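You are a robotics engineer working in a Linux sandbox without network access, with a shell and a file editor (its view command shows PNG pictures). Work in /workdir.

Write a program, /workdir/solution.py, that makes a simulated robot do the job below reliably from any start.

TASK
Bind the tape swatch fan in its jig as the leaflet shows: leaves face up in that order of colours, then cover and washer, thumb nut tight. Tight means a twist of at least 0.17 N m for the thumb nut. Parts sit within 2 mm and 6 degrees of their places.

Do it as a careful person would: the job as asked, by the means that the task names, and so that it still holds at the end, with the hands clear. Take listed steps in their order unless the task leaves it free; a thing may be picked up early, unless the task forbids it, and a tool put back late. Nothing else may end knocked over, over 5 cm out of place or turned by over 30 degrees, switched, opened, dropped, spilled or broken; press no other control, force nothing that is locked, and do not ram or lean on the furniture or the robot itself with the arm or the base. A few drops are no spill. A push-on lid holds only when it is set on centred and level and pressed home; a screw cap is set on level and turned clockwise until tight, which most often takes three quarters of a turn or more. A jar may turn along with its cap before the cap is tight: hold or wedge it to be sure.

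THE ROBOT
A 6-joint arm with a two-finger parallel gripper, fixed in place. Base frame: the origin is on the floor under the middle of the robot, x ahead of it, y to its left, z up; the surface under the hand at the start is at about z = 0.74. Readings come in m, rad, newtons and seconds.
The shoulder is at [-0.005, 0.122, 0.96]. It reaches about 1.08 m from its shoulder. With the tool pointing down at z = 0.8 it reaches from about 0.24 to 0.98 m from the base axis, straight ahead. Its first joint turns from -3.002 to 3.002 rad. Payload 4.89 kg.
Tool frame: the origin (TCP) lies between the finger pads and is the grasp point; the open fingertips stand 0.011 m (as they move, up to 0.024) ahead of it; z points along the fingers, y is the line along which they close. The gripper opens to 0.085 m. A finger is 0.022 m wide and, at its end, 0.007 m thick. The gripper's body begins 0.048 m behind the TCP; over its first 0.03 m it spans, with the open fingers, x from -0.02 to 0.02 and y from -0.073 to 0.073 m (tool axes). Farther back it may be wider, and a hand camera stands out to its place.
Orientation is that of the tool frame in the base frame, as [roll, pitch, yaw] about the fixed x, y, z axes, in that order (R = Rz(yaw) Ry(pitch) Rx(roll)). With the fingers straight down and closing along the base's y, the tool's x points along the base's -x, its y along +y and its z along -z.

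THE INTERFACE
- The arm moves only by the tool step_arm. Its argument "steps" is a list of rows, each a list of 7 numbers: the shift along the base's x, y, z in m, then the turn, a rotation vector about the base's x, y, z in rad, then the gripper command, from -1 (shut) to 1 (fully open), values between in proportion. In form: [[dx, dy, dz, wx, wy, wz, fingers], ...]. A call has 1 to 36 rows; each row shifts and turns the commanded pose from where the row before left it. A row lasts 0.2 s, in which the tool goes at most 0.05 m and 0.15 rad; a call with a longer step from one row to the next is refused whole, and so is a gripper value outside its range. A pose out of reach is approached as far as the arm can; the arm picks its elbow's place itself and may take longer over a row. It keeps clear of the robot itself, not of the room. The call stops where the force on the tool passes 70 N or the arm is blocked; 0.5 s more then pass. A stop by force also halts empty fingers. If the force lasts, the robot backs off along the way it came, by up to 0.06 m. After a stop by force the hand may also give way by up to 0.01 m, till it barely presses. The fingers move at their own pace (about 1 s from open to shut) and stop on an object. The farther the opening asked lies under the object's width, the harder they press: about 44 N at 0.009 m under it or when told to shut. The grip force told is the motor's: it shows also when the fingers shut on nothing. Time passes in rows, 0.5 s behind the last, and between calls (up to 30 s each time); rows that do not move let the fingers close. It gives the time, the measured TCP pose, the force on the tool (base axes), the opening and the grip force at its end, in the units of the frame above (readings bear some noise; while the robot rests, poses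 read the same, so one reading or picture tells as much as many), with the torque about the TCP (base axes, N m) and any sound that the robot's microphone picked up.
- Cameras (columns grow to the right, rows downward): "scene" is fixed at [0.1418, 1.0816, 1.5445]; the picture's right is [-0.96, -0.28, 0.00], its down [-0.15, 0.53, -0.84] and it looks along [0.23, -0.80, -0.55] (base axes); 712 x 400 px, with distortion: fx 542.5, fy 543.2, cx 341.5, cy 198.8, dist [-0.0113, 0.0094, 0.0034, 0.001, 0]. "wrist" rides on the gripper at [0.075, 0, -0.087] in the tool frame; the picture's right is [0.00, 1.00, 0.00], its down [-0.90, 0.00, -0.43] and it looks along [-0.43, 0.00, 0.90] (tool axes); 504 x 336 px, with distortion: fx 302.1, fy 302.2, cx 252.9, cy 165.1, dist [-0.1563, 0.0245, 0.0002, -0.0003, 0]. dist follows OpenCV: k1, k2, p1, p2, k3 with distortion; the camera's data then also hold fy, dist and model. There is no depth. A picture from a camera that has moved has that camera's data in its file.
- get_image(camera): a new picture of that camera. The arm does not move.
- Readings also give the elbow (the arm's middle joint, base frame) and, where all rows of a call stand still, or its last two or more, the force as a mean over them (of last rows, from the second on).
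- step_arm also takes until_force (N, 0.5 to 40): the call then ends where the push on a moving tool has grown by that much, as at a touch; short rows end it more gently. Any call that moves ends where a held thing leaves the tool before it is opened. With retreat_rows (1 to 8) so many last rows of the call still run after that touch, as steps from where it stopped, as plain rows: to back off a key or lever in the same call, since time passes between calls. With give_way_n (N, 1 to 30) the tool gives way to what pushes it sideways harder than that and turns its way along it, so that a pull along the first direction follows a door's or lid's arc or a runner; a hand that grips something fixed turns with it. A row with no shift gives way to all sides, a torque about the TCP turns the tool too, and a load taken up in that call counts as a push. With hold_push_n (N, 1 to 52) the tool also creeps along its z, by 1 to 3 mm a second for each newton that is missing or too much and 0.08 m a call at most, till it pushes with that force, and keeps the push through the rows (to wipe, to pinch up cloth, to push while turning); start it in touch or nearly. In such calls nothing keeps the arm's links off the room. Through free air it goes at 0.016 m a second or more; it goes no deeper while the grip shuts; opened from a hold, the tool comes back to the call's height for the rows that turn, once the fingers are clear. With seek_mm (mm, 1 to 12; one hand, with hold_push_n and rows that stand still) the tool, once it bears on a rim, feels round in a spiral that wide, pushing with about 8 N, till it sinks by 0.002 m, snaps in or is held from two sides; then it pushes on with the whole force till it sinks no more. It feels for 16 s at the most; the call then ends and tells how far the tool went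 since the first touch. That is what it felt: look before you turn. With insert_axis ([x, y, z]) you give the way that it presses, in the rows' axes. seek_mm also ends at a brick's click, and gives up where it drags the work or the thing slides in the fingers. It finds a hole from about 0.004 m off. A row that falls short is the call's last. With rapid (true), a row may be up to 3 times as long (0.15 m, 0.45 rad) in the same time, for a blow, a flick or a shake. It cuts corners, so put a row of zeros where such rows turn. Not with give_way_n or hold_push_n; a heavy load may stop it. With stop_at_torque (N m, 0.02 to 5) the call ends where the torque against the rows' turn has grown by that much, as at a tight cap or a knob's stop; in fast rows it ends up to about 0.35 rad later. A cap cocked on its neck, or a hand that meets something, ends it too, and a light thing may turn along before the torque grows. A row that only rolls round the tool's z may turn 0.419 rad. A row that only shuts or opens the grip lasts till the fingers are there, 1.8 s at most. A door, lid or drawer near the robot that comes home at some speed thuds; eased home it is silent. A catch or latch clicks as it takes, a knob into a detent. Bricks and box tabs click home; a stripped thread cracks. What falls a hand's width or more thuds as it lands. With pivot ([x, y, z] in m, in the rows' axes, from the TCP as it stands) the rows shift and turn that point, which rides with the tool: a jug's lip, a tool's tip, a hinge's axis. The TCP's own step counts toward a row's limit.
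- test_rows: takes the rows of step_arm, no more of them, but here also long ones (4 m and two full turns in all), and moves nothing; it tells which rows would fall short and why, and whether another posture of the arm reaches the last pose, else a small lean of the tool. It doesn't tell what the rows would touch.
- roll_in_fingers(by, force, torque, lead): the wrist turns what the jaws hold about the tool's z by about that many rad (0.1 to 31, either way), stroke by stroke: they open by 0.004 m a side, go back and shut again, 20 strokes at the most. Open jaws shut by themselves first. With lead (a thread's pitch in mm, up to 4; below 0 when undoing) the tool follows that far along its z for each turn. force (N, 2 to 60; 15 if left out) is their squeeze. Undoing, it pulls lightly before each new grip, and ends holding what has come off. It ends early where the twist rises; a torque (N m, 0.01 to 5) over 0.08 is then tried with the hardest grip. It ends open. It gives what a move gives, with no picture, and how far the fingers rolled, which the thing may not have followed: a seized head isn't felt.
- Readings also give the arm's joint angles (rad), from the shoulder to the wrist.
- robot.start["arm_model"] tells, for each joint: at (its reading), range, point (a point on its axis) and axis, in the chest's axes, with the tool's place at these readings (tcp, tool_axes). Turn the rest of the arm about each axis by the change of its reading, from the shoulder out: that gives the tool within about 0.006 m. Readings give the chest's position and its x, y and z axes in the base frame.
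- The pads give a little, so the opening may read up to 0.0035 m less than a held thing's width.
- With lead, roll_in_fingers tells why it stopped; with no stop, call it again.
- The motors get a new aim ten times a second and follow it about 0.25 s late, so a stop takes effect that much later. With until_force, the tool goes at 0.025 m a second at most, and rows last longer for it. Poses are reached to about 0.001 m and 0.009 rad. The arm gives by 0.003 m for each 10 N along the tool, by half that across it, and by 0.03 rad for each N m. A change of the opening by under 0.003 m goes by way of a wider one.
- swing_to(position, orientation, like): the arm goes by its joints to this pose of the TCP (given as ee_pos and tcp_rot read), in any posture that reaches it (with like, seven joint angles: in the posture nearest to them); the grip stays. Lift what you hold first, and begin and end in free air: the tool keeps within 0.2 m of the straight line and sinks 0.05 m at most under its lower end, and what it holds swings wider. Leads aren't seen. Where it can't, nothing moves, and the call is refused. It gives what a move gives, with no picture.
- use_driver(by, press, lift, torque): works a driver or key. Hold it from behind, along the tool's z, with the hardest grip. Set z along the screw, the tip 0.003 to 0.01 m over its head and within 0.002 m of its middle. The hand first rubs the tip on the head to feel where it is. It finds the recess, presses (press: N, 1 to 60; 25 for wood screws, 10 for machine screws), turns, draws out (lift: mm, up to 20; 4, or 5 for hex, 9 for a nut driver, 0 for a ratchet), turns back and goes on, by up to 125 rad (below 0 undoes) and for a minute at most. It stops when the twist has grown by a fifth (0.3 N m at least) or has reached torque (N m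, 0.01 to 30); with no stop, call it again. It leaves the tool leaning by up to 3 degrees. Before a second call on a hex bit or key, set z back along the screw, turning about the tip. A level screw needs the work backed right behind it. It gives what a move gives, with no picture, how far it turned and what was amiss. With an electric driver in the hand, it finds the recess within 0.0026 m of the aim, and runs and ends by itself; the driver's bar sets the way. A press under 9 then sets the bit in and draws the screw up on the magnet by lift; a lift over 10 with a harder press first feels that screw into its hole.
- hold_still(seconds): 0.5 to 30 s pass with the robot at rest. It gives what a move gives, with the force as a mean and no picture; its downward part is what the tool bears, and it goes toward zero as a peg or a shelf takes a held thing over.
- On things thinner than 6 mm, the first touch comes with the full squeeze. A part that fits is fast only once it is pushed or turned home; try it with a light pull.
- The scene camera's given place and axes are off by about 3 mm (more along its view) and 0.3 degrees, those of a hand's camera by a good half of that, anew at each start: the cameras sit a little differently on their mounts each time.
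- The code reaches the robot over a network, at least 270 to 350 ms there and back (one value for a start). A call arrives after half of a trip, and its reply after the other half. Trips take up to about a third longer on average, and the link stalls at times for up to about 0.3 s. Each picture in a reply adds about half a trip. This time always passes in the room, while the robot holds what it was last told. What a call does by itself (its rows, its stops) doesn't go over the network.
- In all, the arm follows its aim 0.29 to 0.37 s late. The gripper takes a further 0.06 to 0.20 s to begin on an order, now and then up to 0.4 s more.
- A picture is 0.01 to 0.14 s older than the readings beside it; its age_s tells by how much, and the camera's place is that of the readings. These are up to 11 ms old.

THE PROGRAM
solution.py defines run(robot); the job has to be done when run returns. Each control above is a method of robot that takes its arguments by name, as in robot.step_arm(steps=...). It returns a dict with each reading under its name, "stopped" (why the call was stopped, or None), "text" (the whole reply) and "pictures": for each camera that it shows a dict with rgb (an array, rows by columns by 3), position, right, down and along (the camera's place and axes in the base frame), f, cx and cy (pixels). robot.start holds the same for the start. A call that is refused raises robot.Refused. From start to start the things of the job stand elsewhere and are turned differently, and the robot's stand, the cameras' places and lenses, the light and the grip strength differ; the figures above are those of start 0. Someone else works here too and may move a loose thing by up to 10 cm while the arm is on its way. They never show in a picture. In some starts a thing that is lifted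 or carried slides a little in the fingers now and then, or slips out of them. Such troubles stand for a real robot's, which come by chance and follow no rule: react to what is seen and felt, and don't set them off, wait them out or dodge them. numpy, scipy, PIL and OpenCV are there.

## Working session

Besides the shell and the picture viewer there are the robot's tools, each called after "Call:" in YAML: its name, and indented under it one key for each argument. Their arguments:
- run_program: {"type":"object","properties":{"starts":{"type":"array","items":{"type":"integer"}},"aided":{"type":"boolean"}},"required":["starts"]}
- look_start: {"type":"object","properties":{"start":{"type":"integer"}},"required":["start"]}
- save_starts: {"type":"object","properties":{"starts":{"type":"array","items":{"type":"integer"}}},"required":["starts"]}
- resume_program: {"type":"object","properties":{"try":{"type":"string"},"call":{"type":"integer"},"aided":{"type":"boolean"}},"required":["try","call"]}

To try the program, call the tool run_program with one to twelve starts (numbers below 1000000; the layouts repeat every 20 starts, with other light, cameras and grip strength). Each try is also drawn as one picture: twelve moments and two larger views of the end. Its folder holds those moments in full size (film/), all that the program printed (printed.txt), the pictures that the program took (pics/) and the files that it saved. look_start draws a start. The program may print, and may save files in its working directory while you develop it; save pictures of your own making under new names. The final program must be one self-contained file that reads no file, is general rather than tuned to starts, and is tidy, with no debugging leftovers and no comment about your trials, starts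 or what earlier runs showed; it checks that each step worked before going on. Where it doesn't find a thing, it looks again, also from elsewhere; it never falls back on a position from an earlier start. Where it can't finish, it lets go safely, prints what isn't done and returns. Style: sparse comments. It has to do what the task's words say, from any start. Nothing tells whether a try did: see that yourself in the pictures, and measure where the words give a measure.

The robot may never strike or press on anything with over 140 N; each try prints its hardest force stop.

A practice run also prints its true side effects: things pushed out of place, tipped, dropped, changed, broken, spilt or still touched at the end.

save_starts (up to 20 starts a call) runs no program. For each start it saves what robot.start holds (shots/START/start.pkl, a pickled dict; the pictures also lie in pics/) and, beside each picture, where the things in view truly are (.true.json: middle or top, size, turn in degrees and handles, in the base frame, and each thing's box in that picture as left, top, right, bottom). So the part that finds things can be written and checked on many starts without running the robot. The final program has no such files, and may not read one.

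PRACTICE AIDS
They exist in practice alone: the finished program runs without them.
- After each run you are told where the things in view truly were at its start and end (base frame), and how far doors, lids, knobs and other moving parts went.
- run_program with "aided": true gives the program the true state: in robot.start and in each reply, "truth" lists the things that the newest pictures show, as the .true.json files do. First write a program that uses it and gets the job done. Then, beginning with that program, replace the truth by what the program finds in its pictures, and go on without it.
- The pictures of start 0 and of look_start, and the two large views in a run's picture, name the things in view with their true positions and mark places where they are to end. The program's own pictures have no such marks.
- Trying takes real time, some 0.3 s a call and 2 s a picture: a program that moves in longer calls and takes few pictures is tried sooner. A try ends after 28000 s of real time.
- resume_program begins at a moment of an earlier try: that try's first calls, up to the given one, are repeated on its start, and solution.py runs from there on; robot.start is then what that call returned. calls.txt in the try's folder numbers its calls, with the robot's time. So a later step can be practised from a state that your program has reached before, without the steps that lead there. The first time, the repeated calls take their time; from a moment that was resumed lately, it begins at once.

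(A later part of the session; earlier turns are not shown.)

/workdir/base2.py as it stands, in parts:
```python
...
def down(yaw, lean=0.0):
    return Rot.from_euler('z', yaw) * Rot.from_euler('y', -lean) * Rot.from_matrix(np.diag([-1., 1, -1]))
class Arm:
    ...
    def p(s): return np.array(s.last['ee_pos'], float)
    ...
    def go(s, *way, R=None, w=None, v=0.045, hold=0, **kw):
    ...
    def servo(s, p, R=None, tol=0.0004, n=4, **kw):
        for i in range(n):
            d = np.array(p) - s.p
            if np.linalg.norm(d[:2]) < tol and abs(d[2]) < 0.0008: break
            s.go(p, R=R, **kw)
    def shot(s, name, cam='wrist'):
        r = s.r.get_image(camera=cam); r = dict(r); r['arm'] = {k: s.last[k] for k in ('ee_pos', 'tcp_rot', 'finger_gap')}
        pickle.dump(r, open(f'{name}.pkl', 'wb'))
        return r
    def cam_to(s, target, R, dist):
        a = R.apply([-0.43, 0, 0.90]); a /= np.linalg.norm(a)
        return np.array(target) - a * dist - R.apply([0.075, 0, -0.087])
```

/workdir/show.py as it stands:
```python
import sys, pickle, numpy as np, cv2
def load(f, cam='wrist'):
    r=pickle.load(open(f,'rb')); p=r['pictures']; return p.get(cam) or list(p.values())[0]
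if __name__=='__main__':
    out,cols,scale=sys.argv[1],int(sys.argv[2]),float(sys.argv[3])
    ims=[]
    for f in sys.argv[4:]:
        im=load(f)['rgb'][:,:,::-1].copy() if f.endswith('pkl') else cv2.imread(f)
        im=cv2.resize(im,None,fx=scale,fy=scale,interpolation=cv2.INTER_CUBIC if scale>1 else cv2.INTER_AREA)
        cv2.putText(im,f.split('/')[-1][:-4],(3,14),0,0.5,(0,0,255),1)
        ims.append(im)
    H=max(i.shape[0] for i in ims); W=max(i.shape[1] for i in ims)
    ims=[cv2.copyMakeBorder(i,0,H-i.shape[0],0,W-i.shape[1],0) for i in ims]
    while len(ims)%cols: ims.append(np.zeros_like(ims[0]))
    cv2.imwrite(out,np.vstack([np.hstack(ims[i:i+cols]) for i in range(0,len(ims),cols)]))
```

Call:
run_program:
  starts: [2,5,13,8]
  aided: true

```text
start 2: the program ran to its end; ended at 271 s after 208 calls; force stops 0; side effects: none; picture: runs/008_start2/film.png
truly, at the start (base frame, m): swatch leaf middle [0.53, -0.44, 0.753], turned -114.0 degrees; swatch leaf middle [0.422, 0.109, 0.753], turned -71.0 degrees; swatch leaf middle [0.599, -0.464, 0.753], turned -110.0 degrees; swatch leaf middle [0.49, 0.135, 0.753], turned -73.0 degrees; swatch leaf middle [0.326, -0.359, 0.753], turned -112.0 degrees; swatch leaf middle [0.558, 0.162, 0.753], turned -69.0 degrees; swatch leaf middle [0.395, -0.383, 0.753], turned -114.0 degrees; swatch leaf middle [0.351, 0.091, 0.753], turned -71.0 degrees; swatch leaf middle [0.461, -0.416, 0.753], turned -110.0 degrees; front cover middle [0.629, 0.18, 0.754], turned -71.0 degrees; nylon washer middle [0.397, -0.087, 0.763], turned 96.0 degrees; thumb nut middle [0.334, -0.223, 0.746], turned 120.0 degrees; back board middle [0.508, -0.145, 0.772], turned -90.0 degrees; drying rest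 middle [0.491, 0.13, 0.746], turned -71.0 degrees; peg block middle [0.4, -0.119, 0.753], turned -84.0 degrees; leaflet middle [0.773, -0.238, 0.873], turned -91.0 degrees
truly, at the end (base frame, m): swatch leaf middle [0.509, -0.145, 0.756], turned -90.0 degrees; swatch leaf middle [0.509, -0.145, 0.759], turned -90.0 degrees; swatch leaf middle [0.509, -0.145, 0.762], turned -90.0 degrees; swatch leaf middle [0.509, -0.145, 0.765], turned -90.0 degrees; swatch leaf middle [0.508, -0.145, 0.768], turned -90.0 degrees; swatch leaf middle [0.509, -0.145, 0.771], turned -90.0 degrees; swatch leaf middle [0.509, -0.145, 0.774], turned -90.0 degrees; swatch leaf middle [0.509, -0.145, 0.777], turned -90.0 degrees; swatch leaf middle [0.509, -0.143, 0.791], turned -90.0 degrees; front cover middle [0.508, -0.143, 0.794], turned -90.0 degrees; thumb nut middle [0.334, -0.223, 0.746], turned 120.0 degrees; peg block middle [0.4, -0.119, 0.753], turned -84.0 degrees; back board middle [0.508, -0.145, 0.772], turned -90.0 degrees; drying rest middle [0.46, -0.418, 0.746], turned -112.0 degrees; drying rest middle [0.491, 0.13, 0.746], turned -71.0 degrees; leaflet middle [0.773, -0.238, 0.873], turned -91.0 degrees
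ow 8:  
   down1 0.7800 70.0 [0.5088, -0.1445, 0.8032] [0.6, 0.0, 0.0] [-0.01, 0.0, 0.02] 0.0448 stopped in row 3:  
   down1 0.7800 71.2 [0.5088, -0.1447, 0.8028] [0.2, -0.4, 0.7] [0.01, 0.0, -0.03] 0.0448 stopped in row 3:  
over 2 [ 0.0002 -0.0007 -0.0157] -90.0 0 0.0447
over 3 [-0.0002  0.0012 -0.0157] -90.0 0 0.0445
   down3 0.7860 114.7 [0.5084, -0.1441, 0.814] [0.9, -0.4, 1.4] [0.09, 0.01, -0.01] 0.0445 stopped in row 5:  
   down3 0.7860 116.0 [0.5083, -0.1442, 0.8129] [0.2, 0.5, 0.4] [0.02, 0.01, 0.01] 0.0445 stopped in row 3:  
   down3 0.7860 117.2 [0.5086, -0.1444, 0.8123] [-0.2, -0.8, 1.4] [0.08, 0.05, -0.02] 0.0445 stopped in row 3:  
over 4 [ 0.0002  0.0008 -0.0156] -90.0 0 0.0445
   down4 0.7890 139.8 [0.5072, -0.1441, 0.8033] [0.1, -0.6, 1.8] [0.07, 0.02, 0.03] 0.0445 stopped in row 8:  
   down4 0.7890 141.1 [0.5074, -0.1445, 0.8027] [0.3, -1.3, -0.1] [0.0, 0.01, 0.03] 0.0445 stopped in row 3:  
   down4 0.7890 142.4 [0.5075, -0.1446, 0.8017] [0.0, 0.0, -0.5] [0.02, 0.04, 0.01] 0.0445 stopped in row 3:  
over 5 [-0.0001  0.0002 -0.0164] -90.0 0 0.0449
over 6 [ 0.0002 -0.0004 -0.0159] -90.0 0 0.0448
   down6 0.7950 189.2 [0.5089, -0.1438, 0.8036] [-0.1, 0.0, 0.7] [0.09, -0.01, 0.0] 0.0448 stopped in row 8:  
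   down6 0.7950 190.6 [0.5087, -0.1436, 0.8023] [-0.1, -0.2, -0.8] [0.0, 0.02, 0.01] 0.0448 stopped in row 3:  
   down6 0.7950 191.7 [0.5089, -0.1439, 0.802] [0.6, 0.3, 1.1] [0.07, -0.04, -0.01] 0.0448 stopped in row 2:  
over 7 [-0.0001 -0.0008 -0.0161] -90.0 0 0.0445
   down7 0.7980 214.5 [0.5092, -0.1443, 0.8061] [-0.1, -0.5, 0.5] [0.0, 0.04, 0.0] 0.0445 stopped in row 7:  
   down7 0.7980 215.8 [0.5086, -0.1446, 0.8049] [0.8, -0.9, 0.7] [-0.04, -0.04, -0.01] 0.0445 stopped in row 3:  
over 8 [ 0.0001  0.0012 -0.0154] -90.0 1 0.045
   down8 0.8010 236.9 [0.5086, -0.1439, 0.8131] [-0.5, 0.5, 1.7] [0.1, 0.02, 0.03] 0.045 stopped in row 5:  
   down8 0.8010 238.2 [0.5085, -0.1437, 0.8119] [-0.5, -0.5, -0.1] [-0.01, -0.02, -0.01] 0.045 stopped in row 3:  
   down8 0.8010 239.5 [0.5086, -0.144, 0.8112] [-0.5, 0.2, -0.4] [-0.01, -0.03, 0.01] 0.045 stopped in row 3:  
over 9 [ 0.      0.0001 -0.0159] -90.0 0 0.0447
   down9 0.8040 259.4 [0.508, -0.1442, 0.8192] [-0.4, -0.8, 1.1] [0.09, 0.0, 0.0] 0.0447 stopped in row 4:  
   down9 0.8040 260.6 [0.508, -0.1444, 0.8184] [0.2, 0.3, 1.0] [0.08, 0.02, 0.0] 0.0447 stopped in row 3:  
   down9 0.8040 261.9 [0.508, -0.1444, 0.8174] [0.0, -1.4, 1.9] [0.06, -0.01, -0.02] 0.0447 stopped in row 3:

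start 5: the program ran to its end; ended at 269 s after 198 calls; force stops 0; side effects: none; picture: runs/008_start5/film.png
truly, at the start (base frame, m): swatch leaf middle [0.637, -0.299, 0.753], turned -86.0 degrees; swatch leaf middle [0.614, 0.153, 0.753], turned -82.0 degrees; swatch leaf middle [0.709, -0.288, 0.753], turned -82.0 degrees; swatch leaf middle [0.685, 0.167, 0.753], turned -84.0 degrees; swatch leaf middle [0.419, -0.32, 0.753], turned -84.0 degrees; swatch leaf middle [0.757, 0.18, 0.753], turned -80.0 degrees; swatch leaf middle [0.492, -0.31, 0.753], turned -86.0 degrees; swatch leaf middle [0.541, 0.148, 0.753], turned -82.0 degrees; swatch leaf middle [0.565, -0.309, 0.753], turned -82.0 degrees; front cover middle [0.83, 0.185, 0.754], turned -82.0 degrees; nylon washer middle [0.494, 0.004, 0.763], turned 91.0 degrees; thumb nut middle [0.618, 0.01, 0.752], turned -111.0 degrees; back board middle [0.608, -0.095, 0.772], turned -90.0 degrees; peg block middle [0.495, -0.028, 0.753], turned -89.0 degrees; leaflet middle [0.886, -0.173, 0.873], turned -90.0 degrees; drying rest middle [0.686, 0.162, 0.746], turned -82.0 degrees
truly, at the end (base frame, m): swatch leaf middle [0.608, -0.095, 0.756], turned -90.0 degrees; swatch leaf middle [0.608, -0.094, 0.759], turned -90.0 degrees; swatch leaf middle [0.608, -0.095, 0.762], turned -90.0 degrees; swatch leaf middle [0.609, -0.095, 0.765], turned -90.0 degrees; swatch leaf middle [0.608, -0.095, 0.768], turned -90.0 degrees; swatch leaf middle [0.608, -0.094, 0.771], turned -90.0 degrees; swatch leaf middle [0.609, -0.094, 0.774], turned -90.0 degrees; swatch leaf middle [0.608, -0.094, 0.777], turned -90.0 degrees; swatch leaf middle [0.608, -0.094, 0.78], turned -90.0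 degrees; front cover middle [0.608, -0.094, 0.783], turned -90.0 degrees; nylon washer middle [0.494, 0.004, 0.763], turned 91.0 degrees; thumb nut middle [0.618, 0.01, 0.752], turned -111.0 degrees; back board middle [0.608, -0.094, 0.772], turned -90.0 degrees; peg block middle [0.495, -0.028, 0.753], turned -89.0 degrees; drying rest middle [0.686, 0.162, 0.746], turned -82.0 degrees; leaflet middle [0.886, -0.173, 0.873], turned -90.0 degrees
over 0 [-0.0003 -0.0004 -0.0165] -90.0 0 0.0448
   down0 0.7770 46.1 [0.6086, -0.0951, 0.8061] [-0.1, -0.2, 0.4] [0.05, 0.02, -0.06] 0.0448 stopped in row 7:  
over 1 [-0.0004  0.0002 -0.0156] -90.0 0 0.0448
over 2 [ 0.     -0.001  -0.0165] -90.0 0 0.0448
   down2 0.7830 94.5 [0.6081, -0.0944, 0.8039] [0.8, -0.2, -1.0] [0.02, 0.01, 0.04] 0.0448 stopped in row 8:  
over 3 [ 0.0002 -0.0002 -0.0163] -90.0 0 0.0447
over 4 [ 0.0001  0.0002 -0.0161] -90.0 0 0.0448
over 5 [ 0.     -0.0001 -0.0164] -90.0 0 0.0448
   down5 0.7920 163.8 [0.6077, -0.0942, 0.8035] [0.1, 0.5, -0.1] [0.0, 0.05, -0.06] 0.0448 stopped in row 9:  
over 6 [ 0.0002 -0.0019 -0.0166] -90.0 1 0.0449
   down6 0.7950 187.7 [0.6085, -0.0936, 0.803] [-0.8, -0.2, -1.6] [0.01, -0.02, -0.02] 0.0449 stopped in row 8:  
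over 7 [-0.0001  0.0002 -0.0167] -90.0 0 0.0449
over 8 [ 0.0002  0.0001 -0.0158] -90.0 0 0.0445
over 9 [-0.0006  0.     -0.016 ] -90.0 1 0.0448

start 13: the program ran to its end; ended at 269 s after 195 calls; force stops 0; side effects: none; picture: runs/008_start13/film.png
truly, at the start (base frame, m): swatch leaf middle [0.699, -0.43, 0.753], turned -92.0 degrees; swatch leaf middle [0.554, -0.008, 0.753], turned -72.0 degrees; swatch leaf middle [0.772, -0.427, 0.753], turned -88.0 degrees; swatch leaf middle [0.622, 0.018, 0.753], turned -74.0 degrees; swatch leaf middle [0.48, -0.43, 0.753], turned -90.0 degrees; swatch leaf middle [0.691, 0.044, 0.753], turned -70.0 degrees; swatch leaf middle [0.553, -0.427, 0.753], turned -92.0 degrees; swatch leaf middle [0.483, -0.025, 0.753], turned -72.0 degrees; swatch leaf middle [0.626, -0.433, 0.753], turned -88.0 degrees; front cover middle [0.762, 0.061, 0.754], turned -72.0 degrees; nylon washer middle [0.525, -0.185, 0.763], turned 69.0 degrees; thumb nut middle [0.437, -0.411, 0.746], turned -88.0 degrees; drying rest middle [0.624, 0.013, 0.746], turned -72.0 degrees
truly, at the end (base frame, m): swatch leaf middle [0.658, -0.195, 0.756], turned -90.0 degrees; swatch leaf middle [0.658, -0.195, 0.759], turned -90.0 degrees; swatch leaf middle [0.658, -0.195, 0.762], turned -90.0 degrees; swatch leaf middle [0.658, -0.195, 0.765], turned -90.0 degrees; swatch leaf middle [0.658, -0.195, 0.768], turned -90.0 degrees; swatch leaf middle [0.658, -0.195, 0.771], turned -90.0 degrees; swatch leaf middle [0.658, -0.194, 0.774], turned -90.0 degrees; swatch leaf middle [0.658, -0.195, 0.777], turned -90.0 degrees; swatch leaf middle [0.658, -0.194, 0.78], turned -90.0 degrees; front cover middle [0.658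, -0.194, 0.783], turned -90.0 degrees; thumb nut middle [0.44, -0.405, 0.746], turned -96.0 degrees; drying rest middle [0.626, -0.435, 0.746], turned -90.0 degrees; back board middle [0.658, -0.195, 0.772], turned -90.0 degrees
over 0 [-0.0003 -0.0011 -0.0158] -90.0 0 0.0448
over 1 [ 0.0001  0.0006 -0.0164] -90.0 0 0.0446
over 2 [ 0.0006  0.0006 -0.0161] -90.0 0 0.0447
over 3 [-0.0002 -0.0005 -0.0162] -90.0 0 0.045
over 4 [ 0.      0.0007 -0.0165] -90.0 1 0.0447
   down4 0.7890 142.5 [0.6582, -0.1944, 0.8025] [0.0, -1.2, 0.6] [-0.01, 0.0, -0.02] 0.0447 stopped in row 9:  
   down4 0.7890 144.3 [0.6585, -0.1945, 0.7951] [-0.5, -0.7, 0.2] [-0.01, -0.04, 0.01] 0.0447 stopped in row 4:  
over 5 [-0.0004  0.0006 -0.0162] -90.0 0 0.0447
over 6 [ 0.0006 -0.0004 -0.0161] -90.0 0 0.0448
over 7 [-0.0005  0.0002 -0.017 ] -90.0 0 0.0447
   down7 0.7980 212.7 [0.6586, -0.1942, 0.8022] [-0.8, -0.3, 0.1] [0.02, 0.02, -0.02] 0.0447 stopped in row 7:  
over 8 [ 0.0001  0.0001 -0.0176] -90.0 0 0.0448
over 9 [ 0.0005 -0.0006 -0.0159] -90.0 0 0.0448

start 8: the program ran to its end; ended at 282 s after 212 calls; force stops 0; side effects: none; picture: runs/008_start8/film.png
truly, at the start (base frame, m): swatch leaf middle [0.631, -0.411, 0.753], turned -96.0 degrees; swatch leaf middle [0.489, 0.057, 0.753], turned -90.0 degrees; swatch leaf middle [0.704, -0.413, 0.753], turned -92.0 degrees; swatch leaf middle [0.562, 0.06, 0.753], turned -92.0 degrees; swatch leaf middle [0.413, -0.396, 0.753], turned -94.0 degrees; swatch leaf middle [0.635, 0.063, 0.753], turned -88.0 degrees; swatch leaf middle [0.486, -0.398, 0.753], turned -96.0 degrees; swatch leaf middle [0.416, 0.064, 0.753], turned -90.0 degrees; swatch leaf middle [0.558, -0.409, 0.753], turned -92.0 degrees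; front cover middle [0.708, 0.056, 0.754], turned -90.0 degrees; nylon washer middle [0.497, -0.094, 0.763], turned 63.0 degrees; thumb nut middle [0.736, -0.242, 0.746], turned -88.0 degrees; drying rest middle [0.562, 0.055, 0.746], turned -90.0 degrees; peg block middle [0.483, -0.123, 0.753], turned -117.0 degrees; back board middle [0.608, -0.195, 0.772], turned -90.0 degrees
truly, at the end (base frame, m): swatch leaf middle [0.607, -0.194, 0.756], turned -90.0 degrees; swatch leaf middle [0.607, -0.194, 0.759], turned -90.0 degrees; swatch leaf middle [0.608, -0.194, 0.762], turned -90.0 degrees; swatch leaf middle [0.608, -0.194, 0.765], turned -90.0 degrees; swatch leaf middle [0.608, -0.194, 0.768], turned -90.0 degrees; swatch leaf middle [0.607, -0.195, 0.786], turned -90.0 degrees; swatch leaf middle [0.608, -0.193, 0.789], turned -90.0 degrees; swatch leaf middle [0.608, -0.195, 0.792], turned -90.0 degrees; swatch leaf middle [0.608, -0.193, 0.795], turned -89.0 degrees; front cover middle [0.608, -0.193, 0.799], turned -90.0 degrees; nylon washer middle [0.497, -0.094, 0.763], turned 63.0 degrees; thumb nut middle [0.736, -0.242, 0.746], turned -88.0 degrees; leaflet middle [0.867, -0.171, 0.873], turned -90.0 degrees; back board middle [0.608, -0.194, 0.772], turned -90.0 degrees; drying rest middle [0.558, -0.411, 0.746], turned -94.0 degrees; peg block middle [0.483, -0.123, 0.753], turned -117.0 degrees
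over 0 [ 0.      0.0003 -0.017 ] -90.0 0 0.0449
over 1 [-0.0001  0.0004 -0.0164] -90.0 0 0.0449
   down1 0.7800 69.3 [0.608, -0.1944, 0.8034] [0.8, -0.9, -0.1] [0.0, -0.01, 0.0] 0.0449 stopped in row 8:  
over 2 [ 0.0001  0.0001 -0.0168] -90.0 1 0.0446
over 3 [ 0.0005 -0.0003 -0.0167] -90.0 0 0.0447
over 4 [ 0.0002  0.0004 -0.0171] -90.0 1 0.0451
over 5 [-0.0001 -0.001  -0.0151] -91.0 1 0.0447
   down5 0.7920 166.2 [0.6092, -0.1949, 0.8121] [-0.4, -0.2, 0.1] [-0.02, 0.01, 0.03] 0.0447 stopped in row 6:  
   down5 0.7920 167.5 [0.6096, -0.1952, 0.81] [0.1, 0.0, 0.8] [0.09, 0.01, 0.01] 0.0447 stopped in row 3:  
   down5 0.7920 168.8 [0.6096, -0.1952, 0.81] [1.3, 0.3, 0.6] [0.03, -0.02, -0.02] 0.0447 stopped in row 3:  
over 6 [ 0.0006  0.0004 -0.016 ] -90.0 0 0.0446
   down6 0.7950 193.8 [0.6076, -0.1944, 0.8184] [-0.6, -0.1, 0.6] [0.08, -0.02, 0.01] 0.0446 stopped in row 4:  
   down6 0.7950 195.1 [0.6078, -0.194, 0.8175] [0.4, 0.0, -0.6] [0.02, -0.01, -0.01] 0.0446 stopped in row 3:  
   down6 0.7950 196.5 [0.608, -0.1941, 0.815] [0.3, -0.7, 0.8] [-0.01, 0.02, -0.01] 0.0446 stopped in row 3:  
over 7 [ 0.0004  0.     -0.0171] -90.0 0 0.0448
   down7 0.7980 220.0 [0.6078, -0.1939, 0.8211] [-0.3, 0.1, -0.2] [0.01, -0.03, -0.03] 0.0448 stopped in row 4:  
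   down7 0.7980 221.3 [0.6075, -0.1939, 0.8179] [0.1, -0.6, 0.9] [0.07, 0.0, -0.02] 0.0448 stopped in row 3:  
   down7 0.7980 222.6 [0.6075, -0.1937, 0.817] [-0.4, 0.0, 0.8] [0.01, -0.01, 0.02] 0.0448 stopped in row 3:  
over 8 [ 0.0003  0.001  -0.0157] -90.0 1 0.0448
   down8 0.8010 245.5 [0.6078, -0.1941, 0.8222] [-0.2, -0.9, 2.6] [0.08, 0.01, 0.03] 0.0448 stopped in row 4:  
   down8 0.8010 247.0 [0.6078, -0.194, 0.8185] [0.6, 0.3, -0.8] [0.03, 0.04, -0.01] 0.0448 stopped in row 4:  
   down8 0.8010 248.4 [0.608, -0.194, 0.816] [0.6, -0.4, 0.2] [0.05, -0.02, -0.01] 0.0448 stopped in row 3:  
over 9 [ 0.0001  0.0008 -0.0153] -90.0 2 0.0449
   down9 0.8040 268.4 [0.6079, -0.1948, 0.8245] [-0.7, 0.4, 1.3] [0.11, 0.02, -0.02] 0.0449 stopped in row 3:  
   down9 0.8040 269.8 [0.6078, -0.1949, 0.8219] [-1.5, 0.6, 0.7] [-0.05, 0.06, -0.05] 0.0449 stopped in row 4:  
   down9 0.8040 271.2 [0.6082, -0.1948, 0.8189] [-0.2, 0.2, 1.0] [0.06, 0.02, 0.0] 0.0449 stopped in row 4:
```

```bash
cd /workdir; R=runs/008_start5; Q=runs/008_start13; python3 show.py v/a.png 3 1 $R/sv{0,1,2}.pkl $Q/sv{0,1,2}.pkl $R/jig{0,2,3}.pkl
```

```text
(no output)
```

View /workdir/v/a.png

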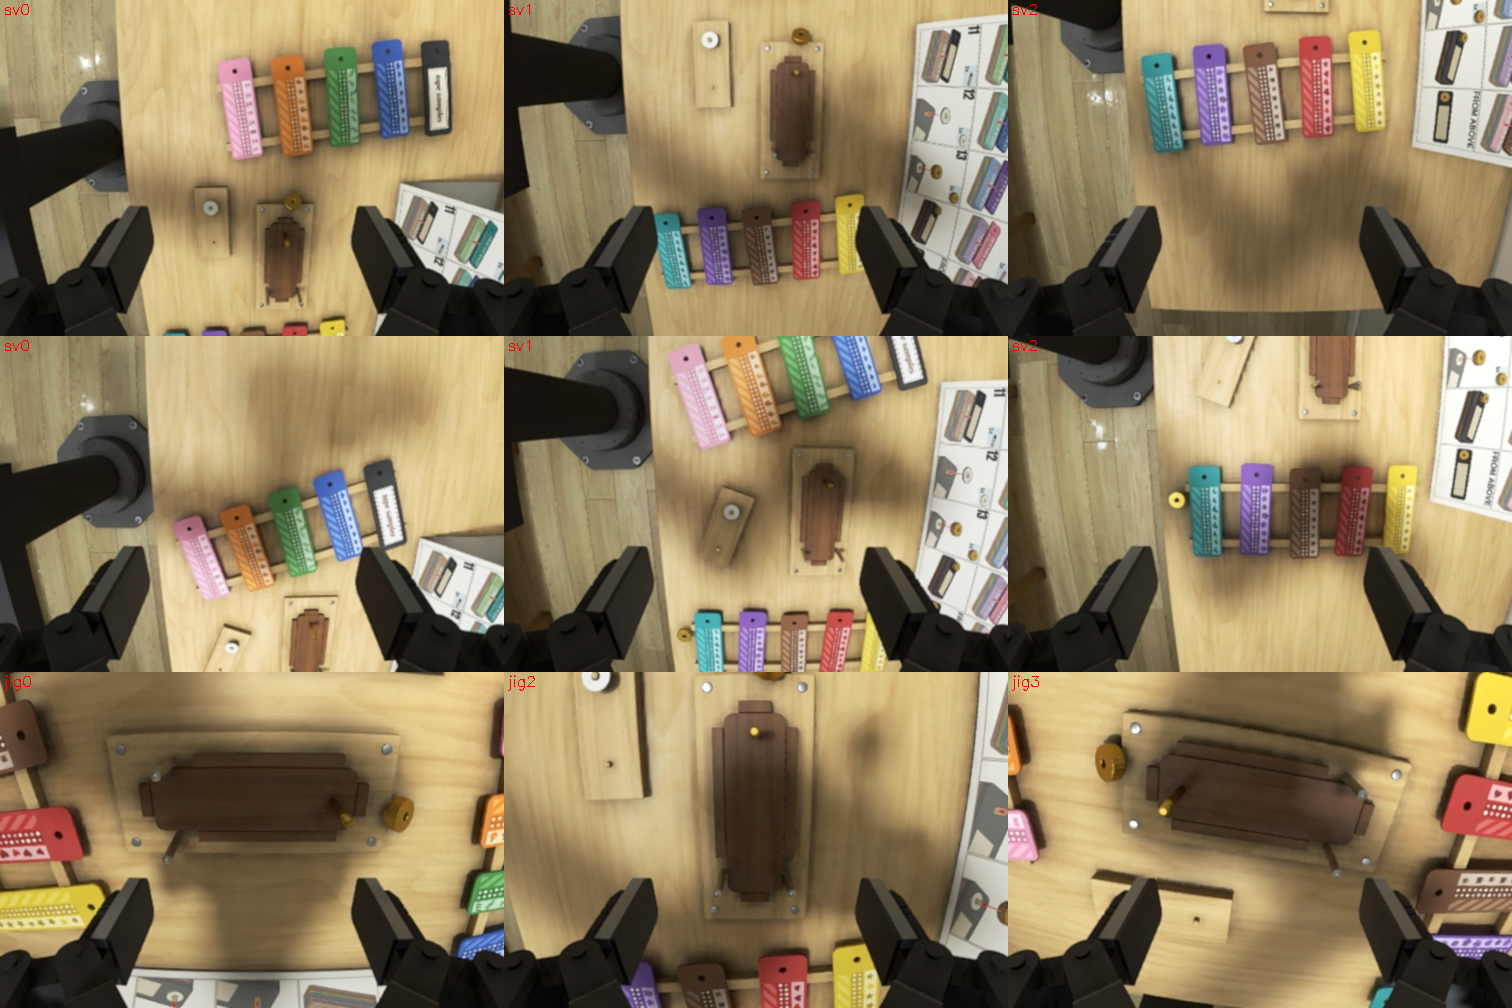

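```bash
cd /workdir; cat base2.py > solution.py; cat >> solution.py <<'E'

def run(robot):
    np.set_printoptions(precision=1, suppress=True, linewidth=200)
    a = Arm(robot)
    def leaf(k): return a.last['truth'][k]
    spot = np.array([0.5, 0.33])
    R = down(-np.pi / 2)
    t = leaf(7); c = np.array(t['centre'])
    a.go([a.p[0], a.p[1], 0.9], [c[0], c[1], 0.84], R=down(np.radians(t['yaw'])), w=0.06)
    a.servo([c[0], c[1], 0.7695], tol=0.0015); a.go(w=0)
    a.go(a.p + [0, 0, 0.05], [0.66, -0.05, 0.82], R=R); a.go([0.66, -0.05, 0.765]); a.go(w=0.06); a.go(a.p + [0, 0, 0.05]); a.shot('x')
    for trial, (w, up) in enumerate([(0, 0.0), (0, 0.0), (0, 0.0), (0.041, 0), (0.041, 0), (0.041, 0), (0, 0.001), (0.041, 0.001), (0, -0.0005), (0, -0.0005)]):
        a.shot('x'); t = leaf(7); c = np.array(t['centre'])
        a.go([c[0], c[1], 0.80], R=down(np.radians(t['yaw'])), w=0.053); a.servo([c[0], c[1], 0.77], tol=0.001)
        a.go(a.p - [0, 0, 0.015], v=0.002, until_force=4); z0 = a.p[2]
        a.go(a.p + [0, 0, 0.0012 + up]); z1 = a.p[2]
        a.go(w=w); out = [(np.array(leaf(7)['centre']) - a.p)[2] * 1e3]; gf = a.last['grip_force'], a.last['ft_force'][2]
        for d in ([0, 0, 0.06], [-0.1, 0.05, 0], [0.1, -0.05, 0], [-0.1, 0.05, 0], [0.1, -0.05, 0]):
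            a.go(a.p + d); out.append((np.array(leaf(7)['centre']) - a.p)[2] * 1e3)
            if a.last['finger_gap'] < 0.042: break
        print(trial, w, up, 'z', round(z0, 4), round(z1, 4), gf, np.array(out), a.last['finger_gap'], leaf(7)['tilt'], a.last['stopped'], a.last.get('sound'))
        if a.last['finger_gap'] > 0.042:
            a.go([0.66, -0.05, 0.82], R=R); a.go([0.66, -0.05, 0.765]); a.go(w=0.06); a.go(a.p + [0, 0, 0.05])
        elif leaf(7)['centre'][2] > 0.743: print(leaf(7)); break
E
```

```text
(no output)
```

Call:
run_program:
  starts: [2]
  aided: true

```text
start 2: the program ran to its end; ended at 179 s after 129 calls; force stops 0; side effects: none; picture: runs/009_start2/film.png
truly, at the start (base frame, m): swatch leaf middle [0.53, -0.44, 0.753], turned -114.0 degrees; swatch leaf middle [0.422, 0.109, 0.753], turned -71.0 degrees; swatch leaf middle [0.599, -0.464, 0.753], turned -110.0 degrees; swatch leaf middle [0.49, 0.135, 0.753], turned -73.0 degrees; swatch leaf middle [0.326, -0.359, 0.753], turned -112.0 degrees; swatch leaf middle [0.558, 0.162, 0.753], turned -69.0 degrees; swatch leaf middle [0.395, -0.383, 0.753], turned -114.0 degrees; swatch leaf middle [0.351, 0.091, 0.753], turned -71.0 degrees; swatch leaf middle [0.461, -0.416, 0.753], turned -110.0 degrees; front cover middle [0.629, 0.18, 0.754], turned -71.0 degrees; nylon washer middle [0.397, -0.087, 0.763], turned 96.0 degrees; thumb nut middle [0.334, -0.223, 0.746], turned 120.0 degrees; back board middle [0.508, -0.145, 0.772], turned -90.0 degrees; drying rest middle [0.491, 0.13, 0.746], turned -71.0 degrees; peg block middle [0.4, -0.119, 0.753], turned -84.0 degrees; leaflet middle [0.773, -0.238, 0.873], turned -91.0 degrees
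truly, at the end (base frame, m): swatch leaf middle [0.53, -0.44, 0.753], turned -114.0 degrees; swatch leaf middle [0.422, 0.109, 0.753], turned -71.0 degrees; swatch leaf middle [0.599, -0.464, 0.753], turned -110.0 degrees; swatch leaf middle [0.49, 0.135, 0.753], turned -73.0 degrees; swatch leaf middle [0.326, -0.359, 0.753], turned -112.0 degrees; swatch leaf middle [0.558, 0.162, 0.753], turned -69.0 degrees; swatch leaf middle [0.395, -0.383, 0.753], turned -114.0 degrees; swatch leaf middle [0.674, -0.05, 0.741], turned -90.0 degrees; swatch leaf middle [0.461, -0.416, 0.753], turned -110.0 degrees; front cover middle [0.629, 0.18, 0.754], turned -71.0 degrees; nylon washer middle [0.397, -0.087, 0.763], turned 96.0 degrees; thumb nut middle [0.334, -0.223, 0.746], turned 120.0 degrees; back board middle [0.508, -0.145, 0.772], turned -90.0 degrees; leaflet middle [0.787, -0.243, 0.873], turned -95.0 degrees; drying rest middle [0.491, 0.13, 0.746], turned -71.0 degrees; peg block middle [0.4, -0.119, 0.753], turned -84.0 degrees
0 0 0.0 z 0.7605 0.7615 (42.4, -0.2) [-20.  -20.  -20.2 -20.4 -20.7 -20.2] 0.0451 0 None None
1 0 0.0 z 0.7605 0.7614 (42.9, 0.2) [-19.9 -19.9 -80.9] 0.0 0 stopped in row 3: the held thing left the tool; the commanded pose is now the measured one None
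2 0 0.0 z 0.7604 0.7614 (42.8, 0.0) [-20.  -20.  -19.9 -20.5 -19.9 -20.1] 0.0446 0 None None
3 0.041 0 z 0.7605 0.7613 (2.2, 6.4) [-22.7 -81.5] 0.0409 0 None None
4 0.041 0 z 0.7604 0.7615 (15.5, 0.9) [-20.  -20.3 -20.1 -20.9 -20.3 -20. ] 0.0452 0 None None
5 0.041 0 z 0.7603 0.7615 (16.7, -0.7) [-20.  -20.9 -20.4 -20.1 -20.5 -20.3] 0.045 0 None None
6 0 0.001 z 0.7602 0.7623 (42.5, 0.3) [-20.8 -20.8 -21.3 -21.2 -20.8 -21.5] 0.0449 0 None None
7 0.041 0.001 z 0.7603 0.7623 (0.1, 4.6) [-23.2 -82.5] 0.0404 0 None None
8 0 -0.0005 z 0.7619 0.7629 (33.9, 11.7) [-25.6 -44.2] 0.0 0 stopped in row 2: the held thing left the tool; the commanded pose is now the measured one None
9 0 -0.0005 z 0.7685 0.7687 (35.5, 0.2) [-27.6 -87.6] 0.0 0 None None
```

```bash
cd /workdir; cat base2.py > solution.py; cat >> solution.py <<'E'

def run(robot):
    a = Arm(robot)
    R = down(-np.pi / 2, -0.2)
    a.go([a.p[0], a.p[1], 1.08], [0.58, 0.2, 1.08], R=R, hold=1); a.shot('sv0')
    a.go([0.58, 0.02, 1.08], hold=1); a.shot('sv1')
    a.go([0.58, -0.16, 1.08], hold=1); r = a.shot('sv2')
    a.go([0.58, -0.36, 1.08], hold=1); a.shot('sv3')
    T = {t['name']: t for n in range(4) for t in pickle.load(open(f'sv{n}.pkl', 'rb'))['truth']}
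    R = down(0, np.radians(25)); L = np.array(T['leaflet']['centre'])
    a.go(a.cam_to(L + [0.02, 0, 0.04], R, 0.42), R=R, hold=1); a.shot('leaflet')
    J = np.array(T['back board']['centre']); J[2] = 0.755
    for i, (yaw, lean, dist, sh) in enumerate([(0, 10, 0.2, 0.02), (0, -25, 0.2, 0.02), (-90, -10, 0.23, 0.0), (-90, 10, 0.22, -0.01), (-170, 0, 0.21, 0.02)]):
        R = down(np.radians(yaw), np.radians(lean))
        a.go(a.cam_to(J + R.apply([-sh, 0, 0]) * [1, 1, 0], R, dist), R=R, hold=2); a.shot(f'jig{i}')
    for nm in ('nylon washer', 'thumb nut'):
        c = np.array(T[nm]['centre'])
        for i, (yaw, dx) in enumerate([(-90, 0.02), (-90, 0.07), (0, 0.02)]):
            R = down(np.radians(yaw))
            a.go([a.p[0], a.p[1], 0.84], [c[0], c[1], 0.835] + R.apply([-dx, 0, 0]), R=R, w=0.06, hold=1); a.shot(nm.split()[1] + str(i))
    a.go([a.p[0], a.p[1], 0.9])
E
```

```text
(no output)
```

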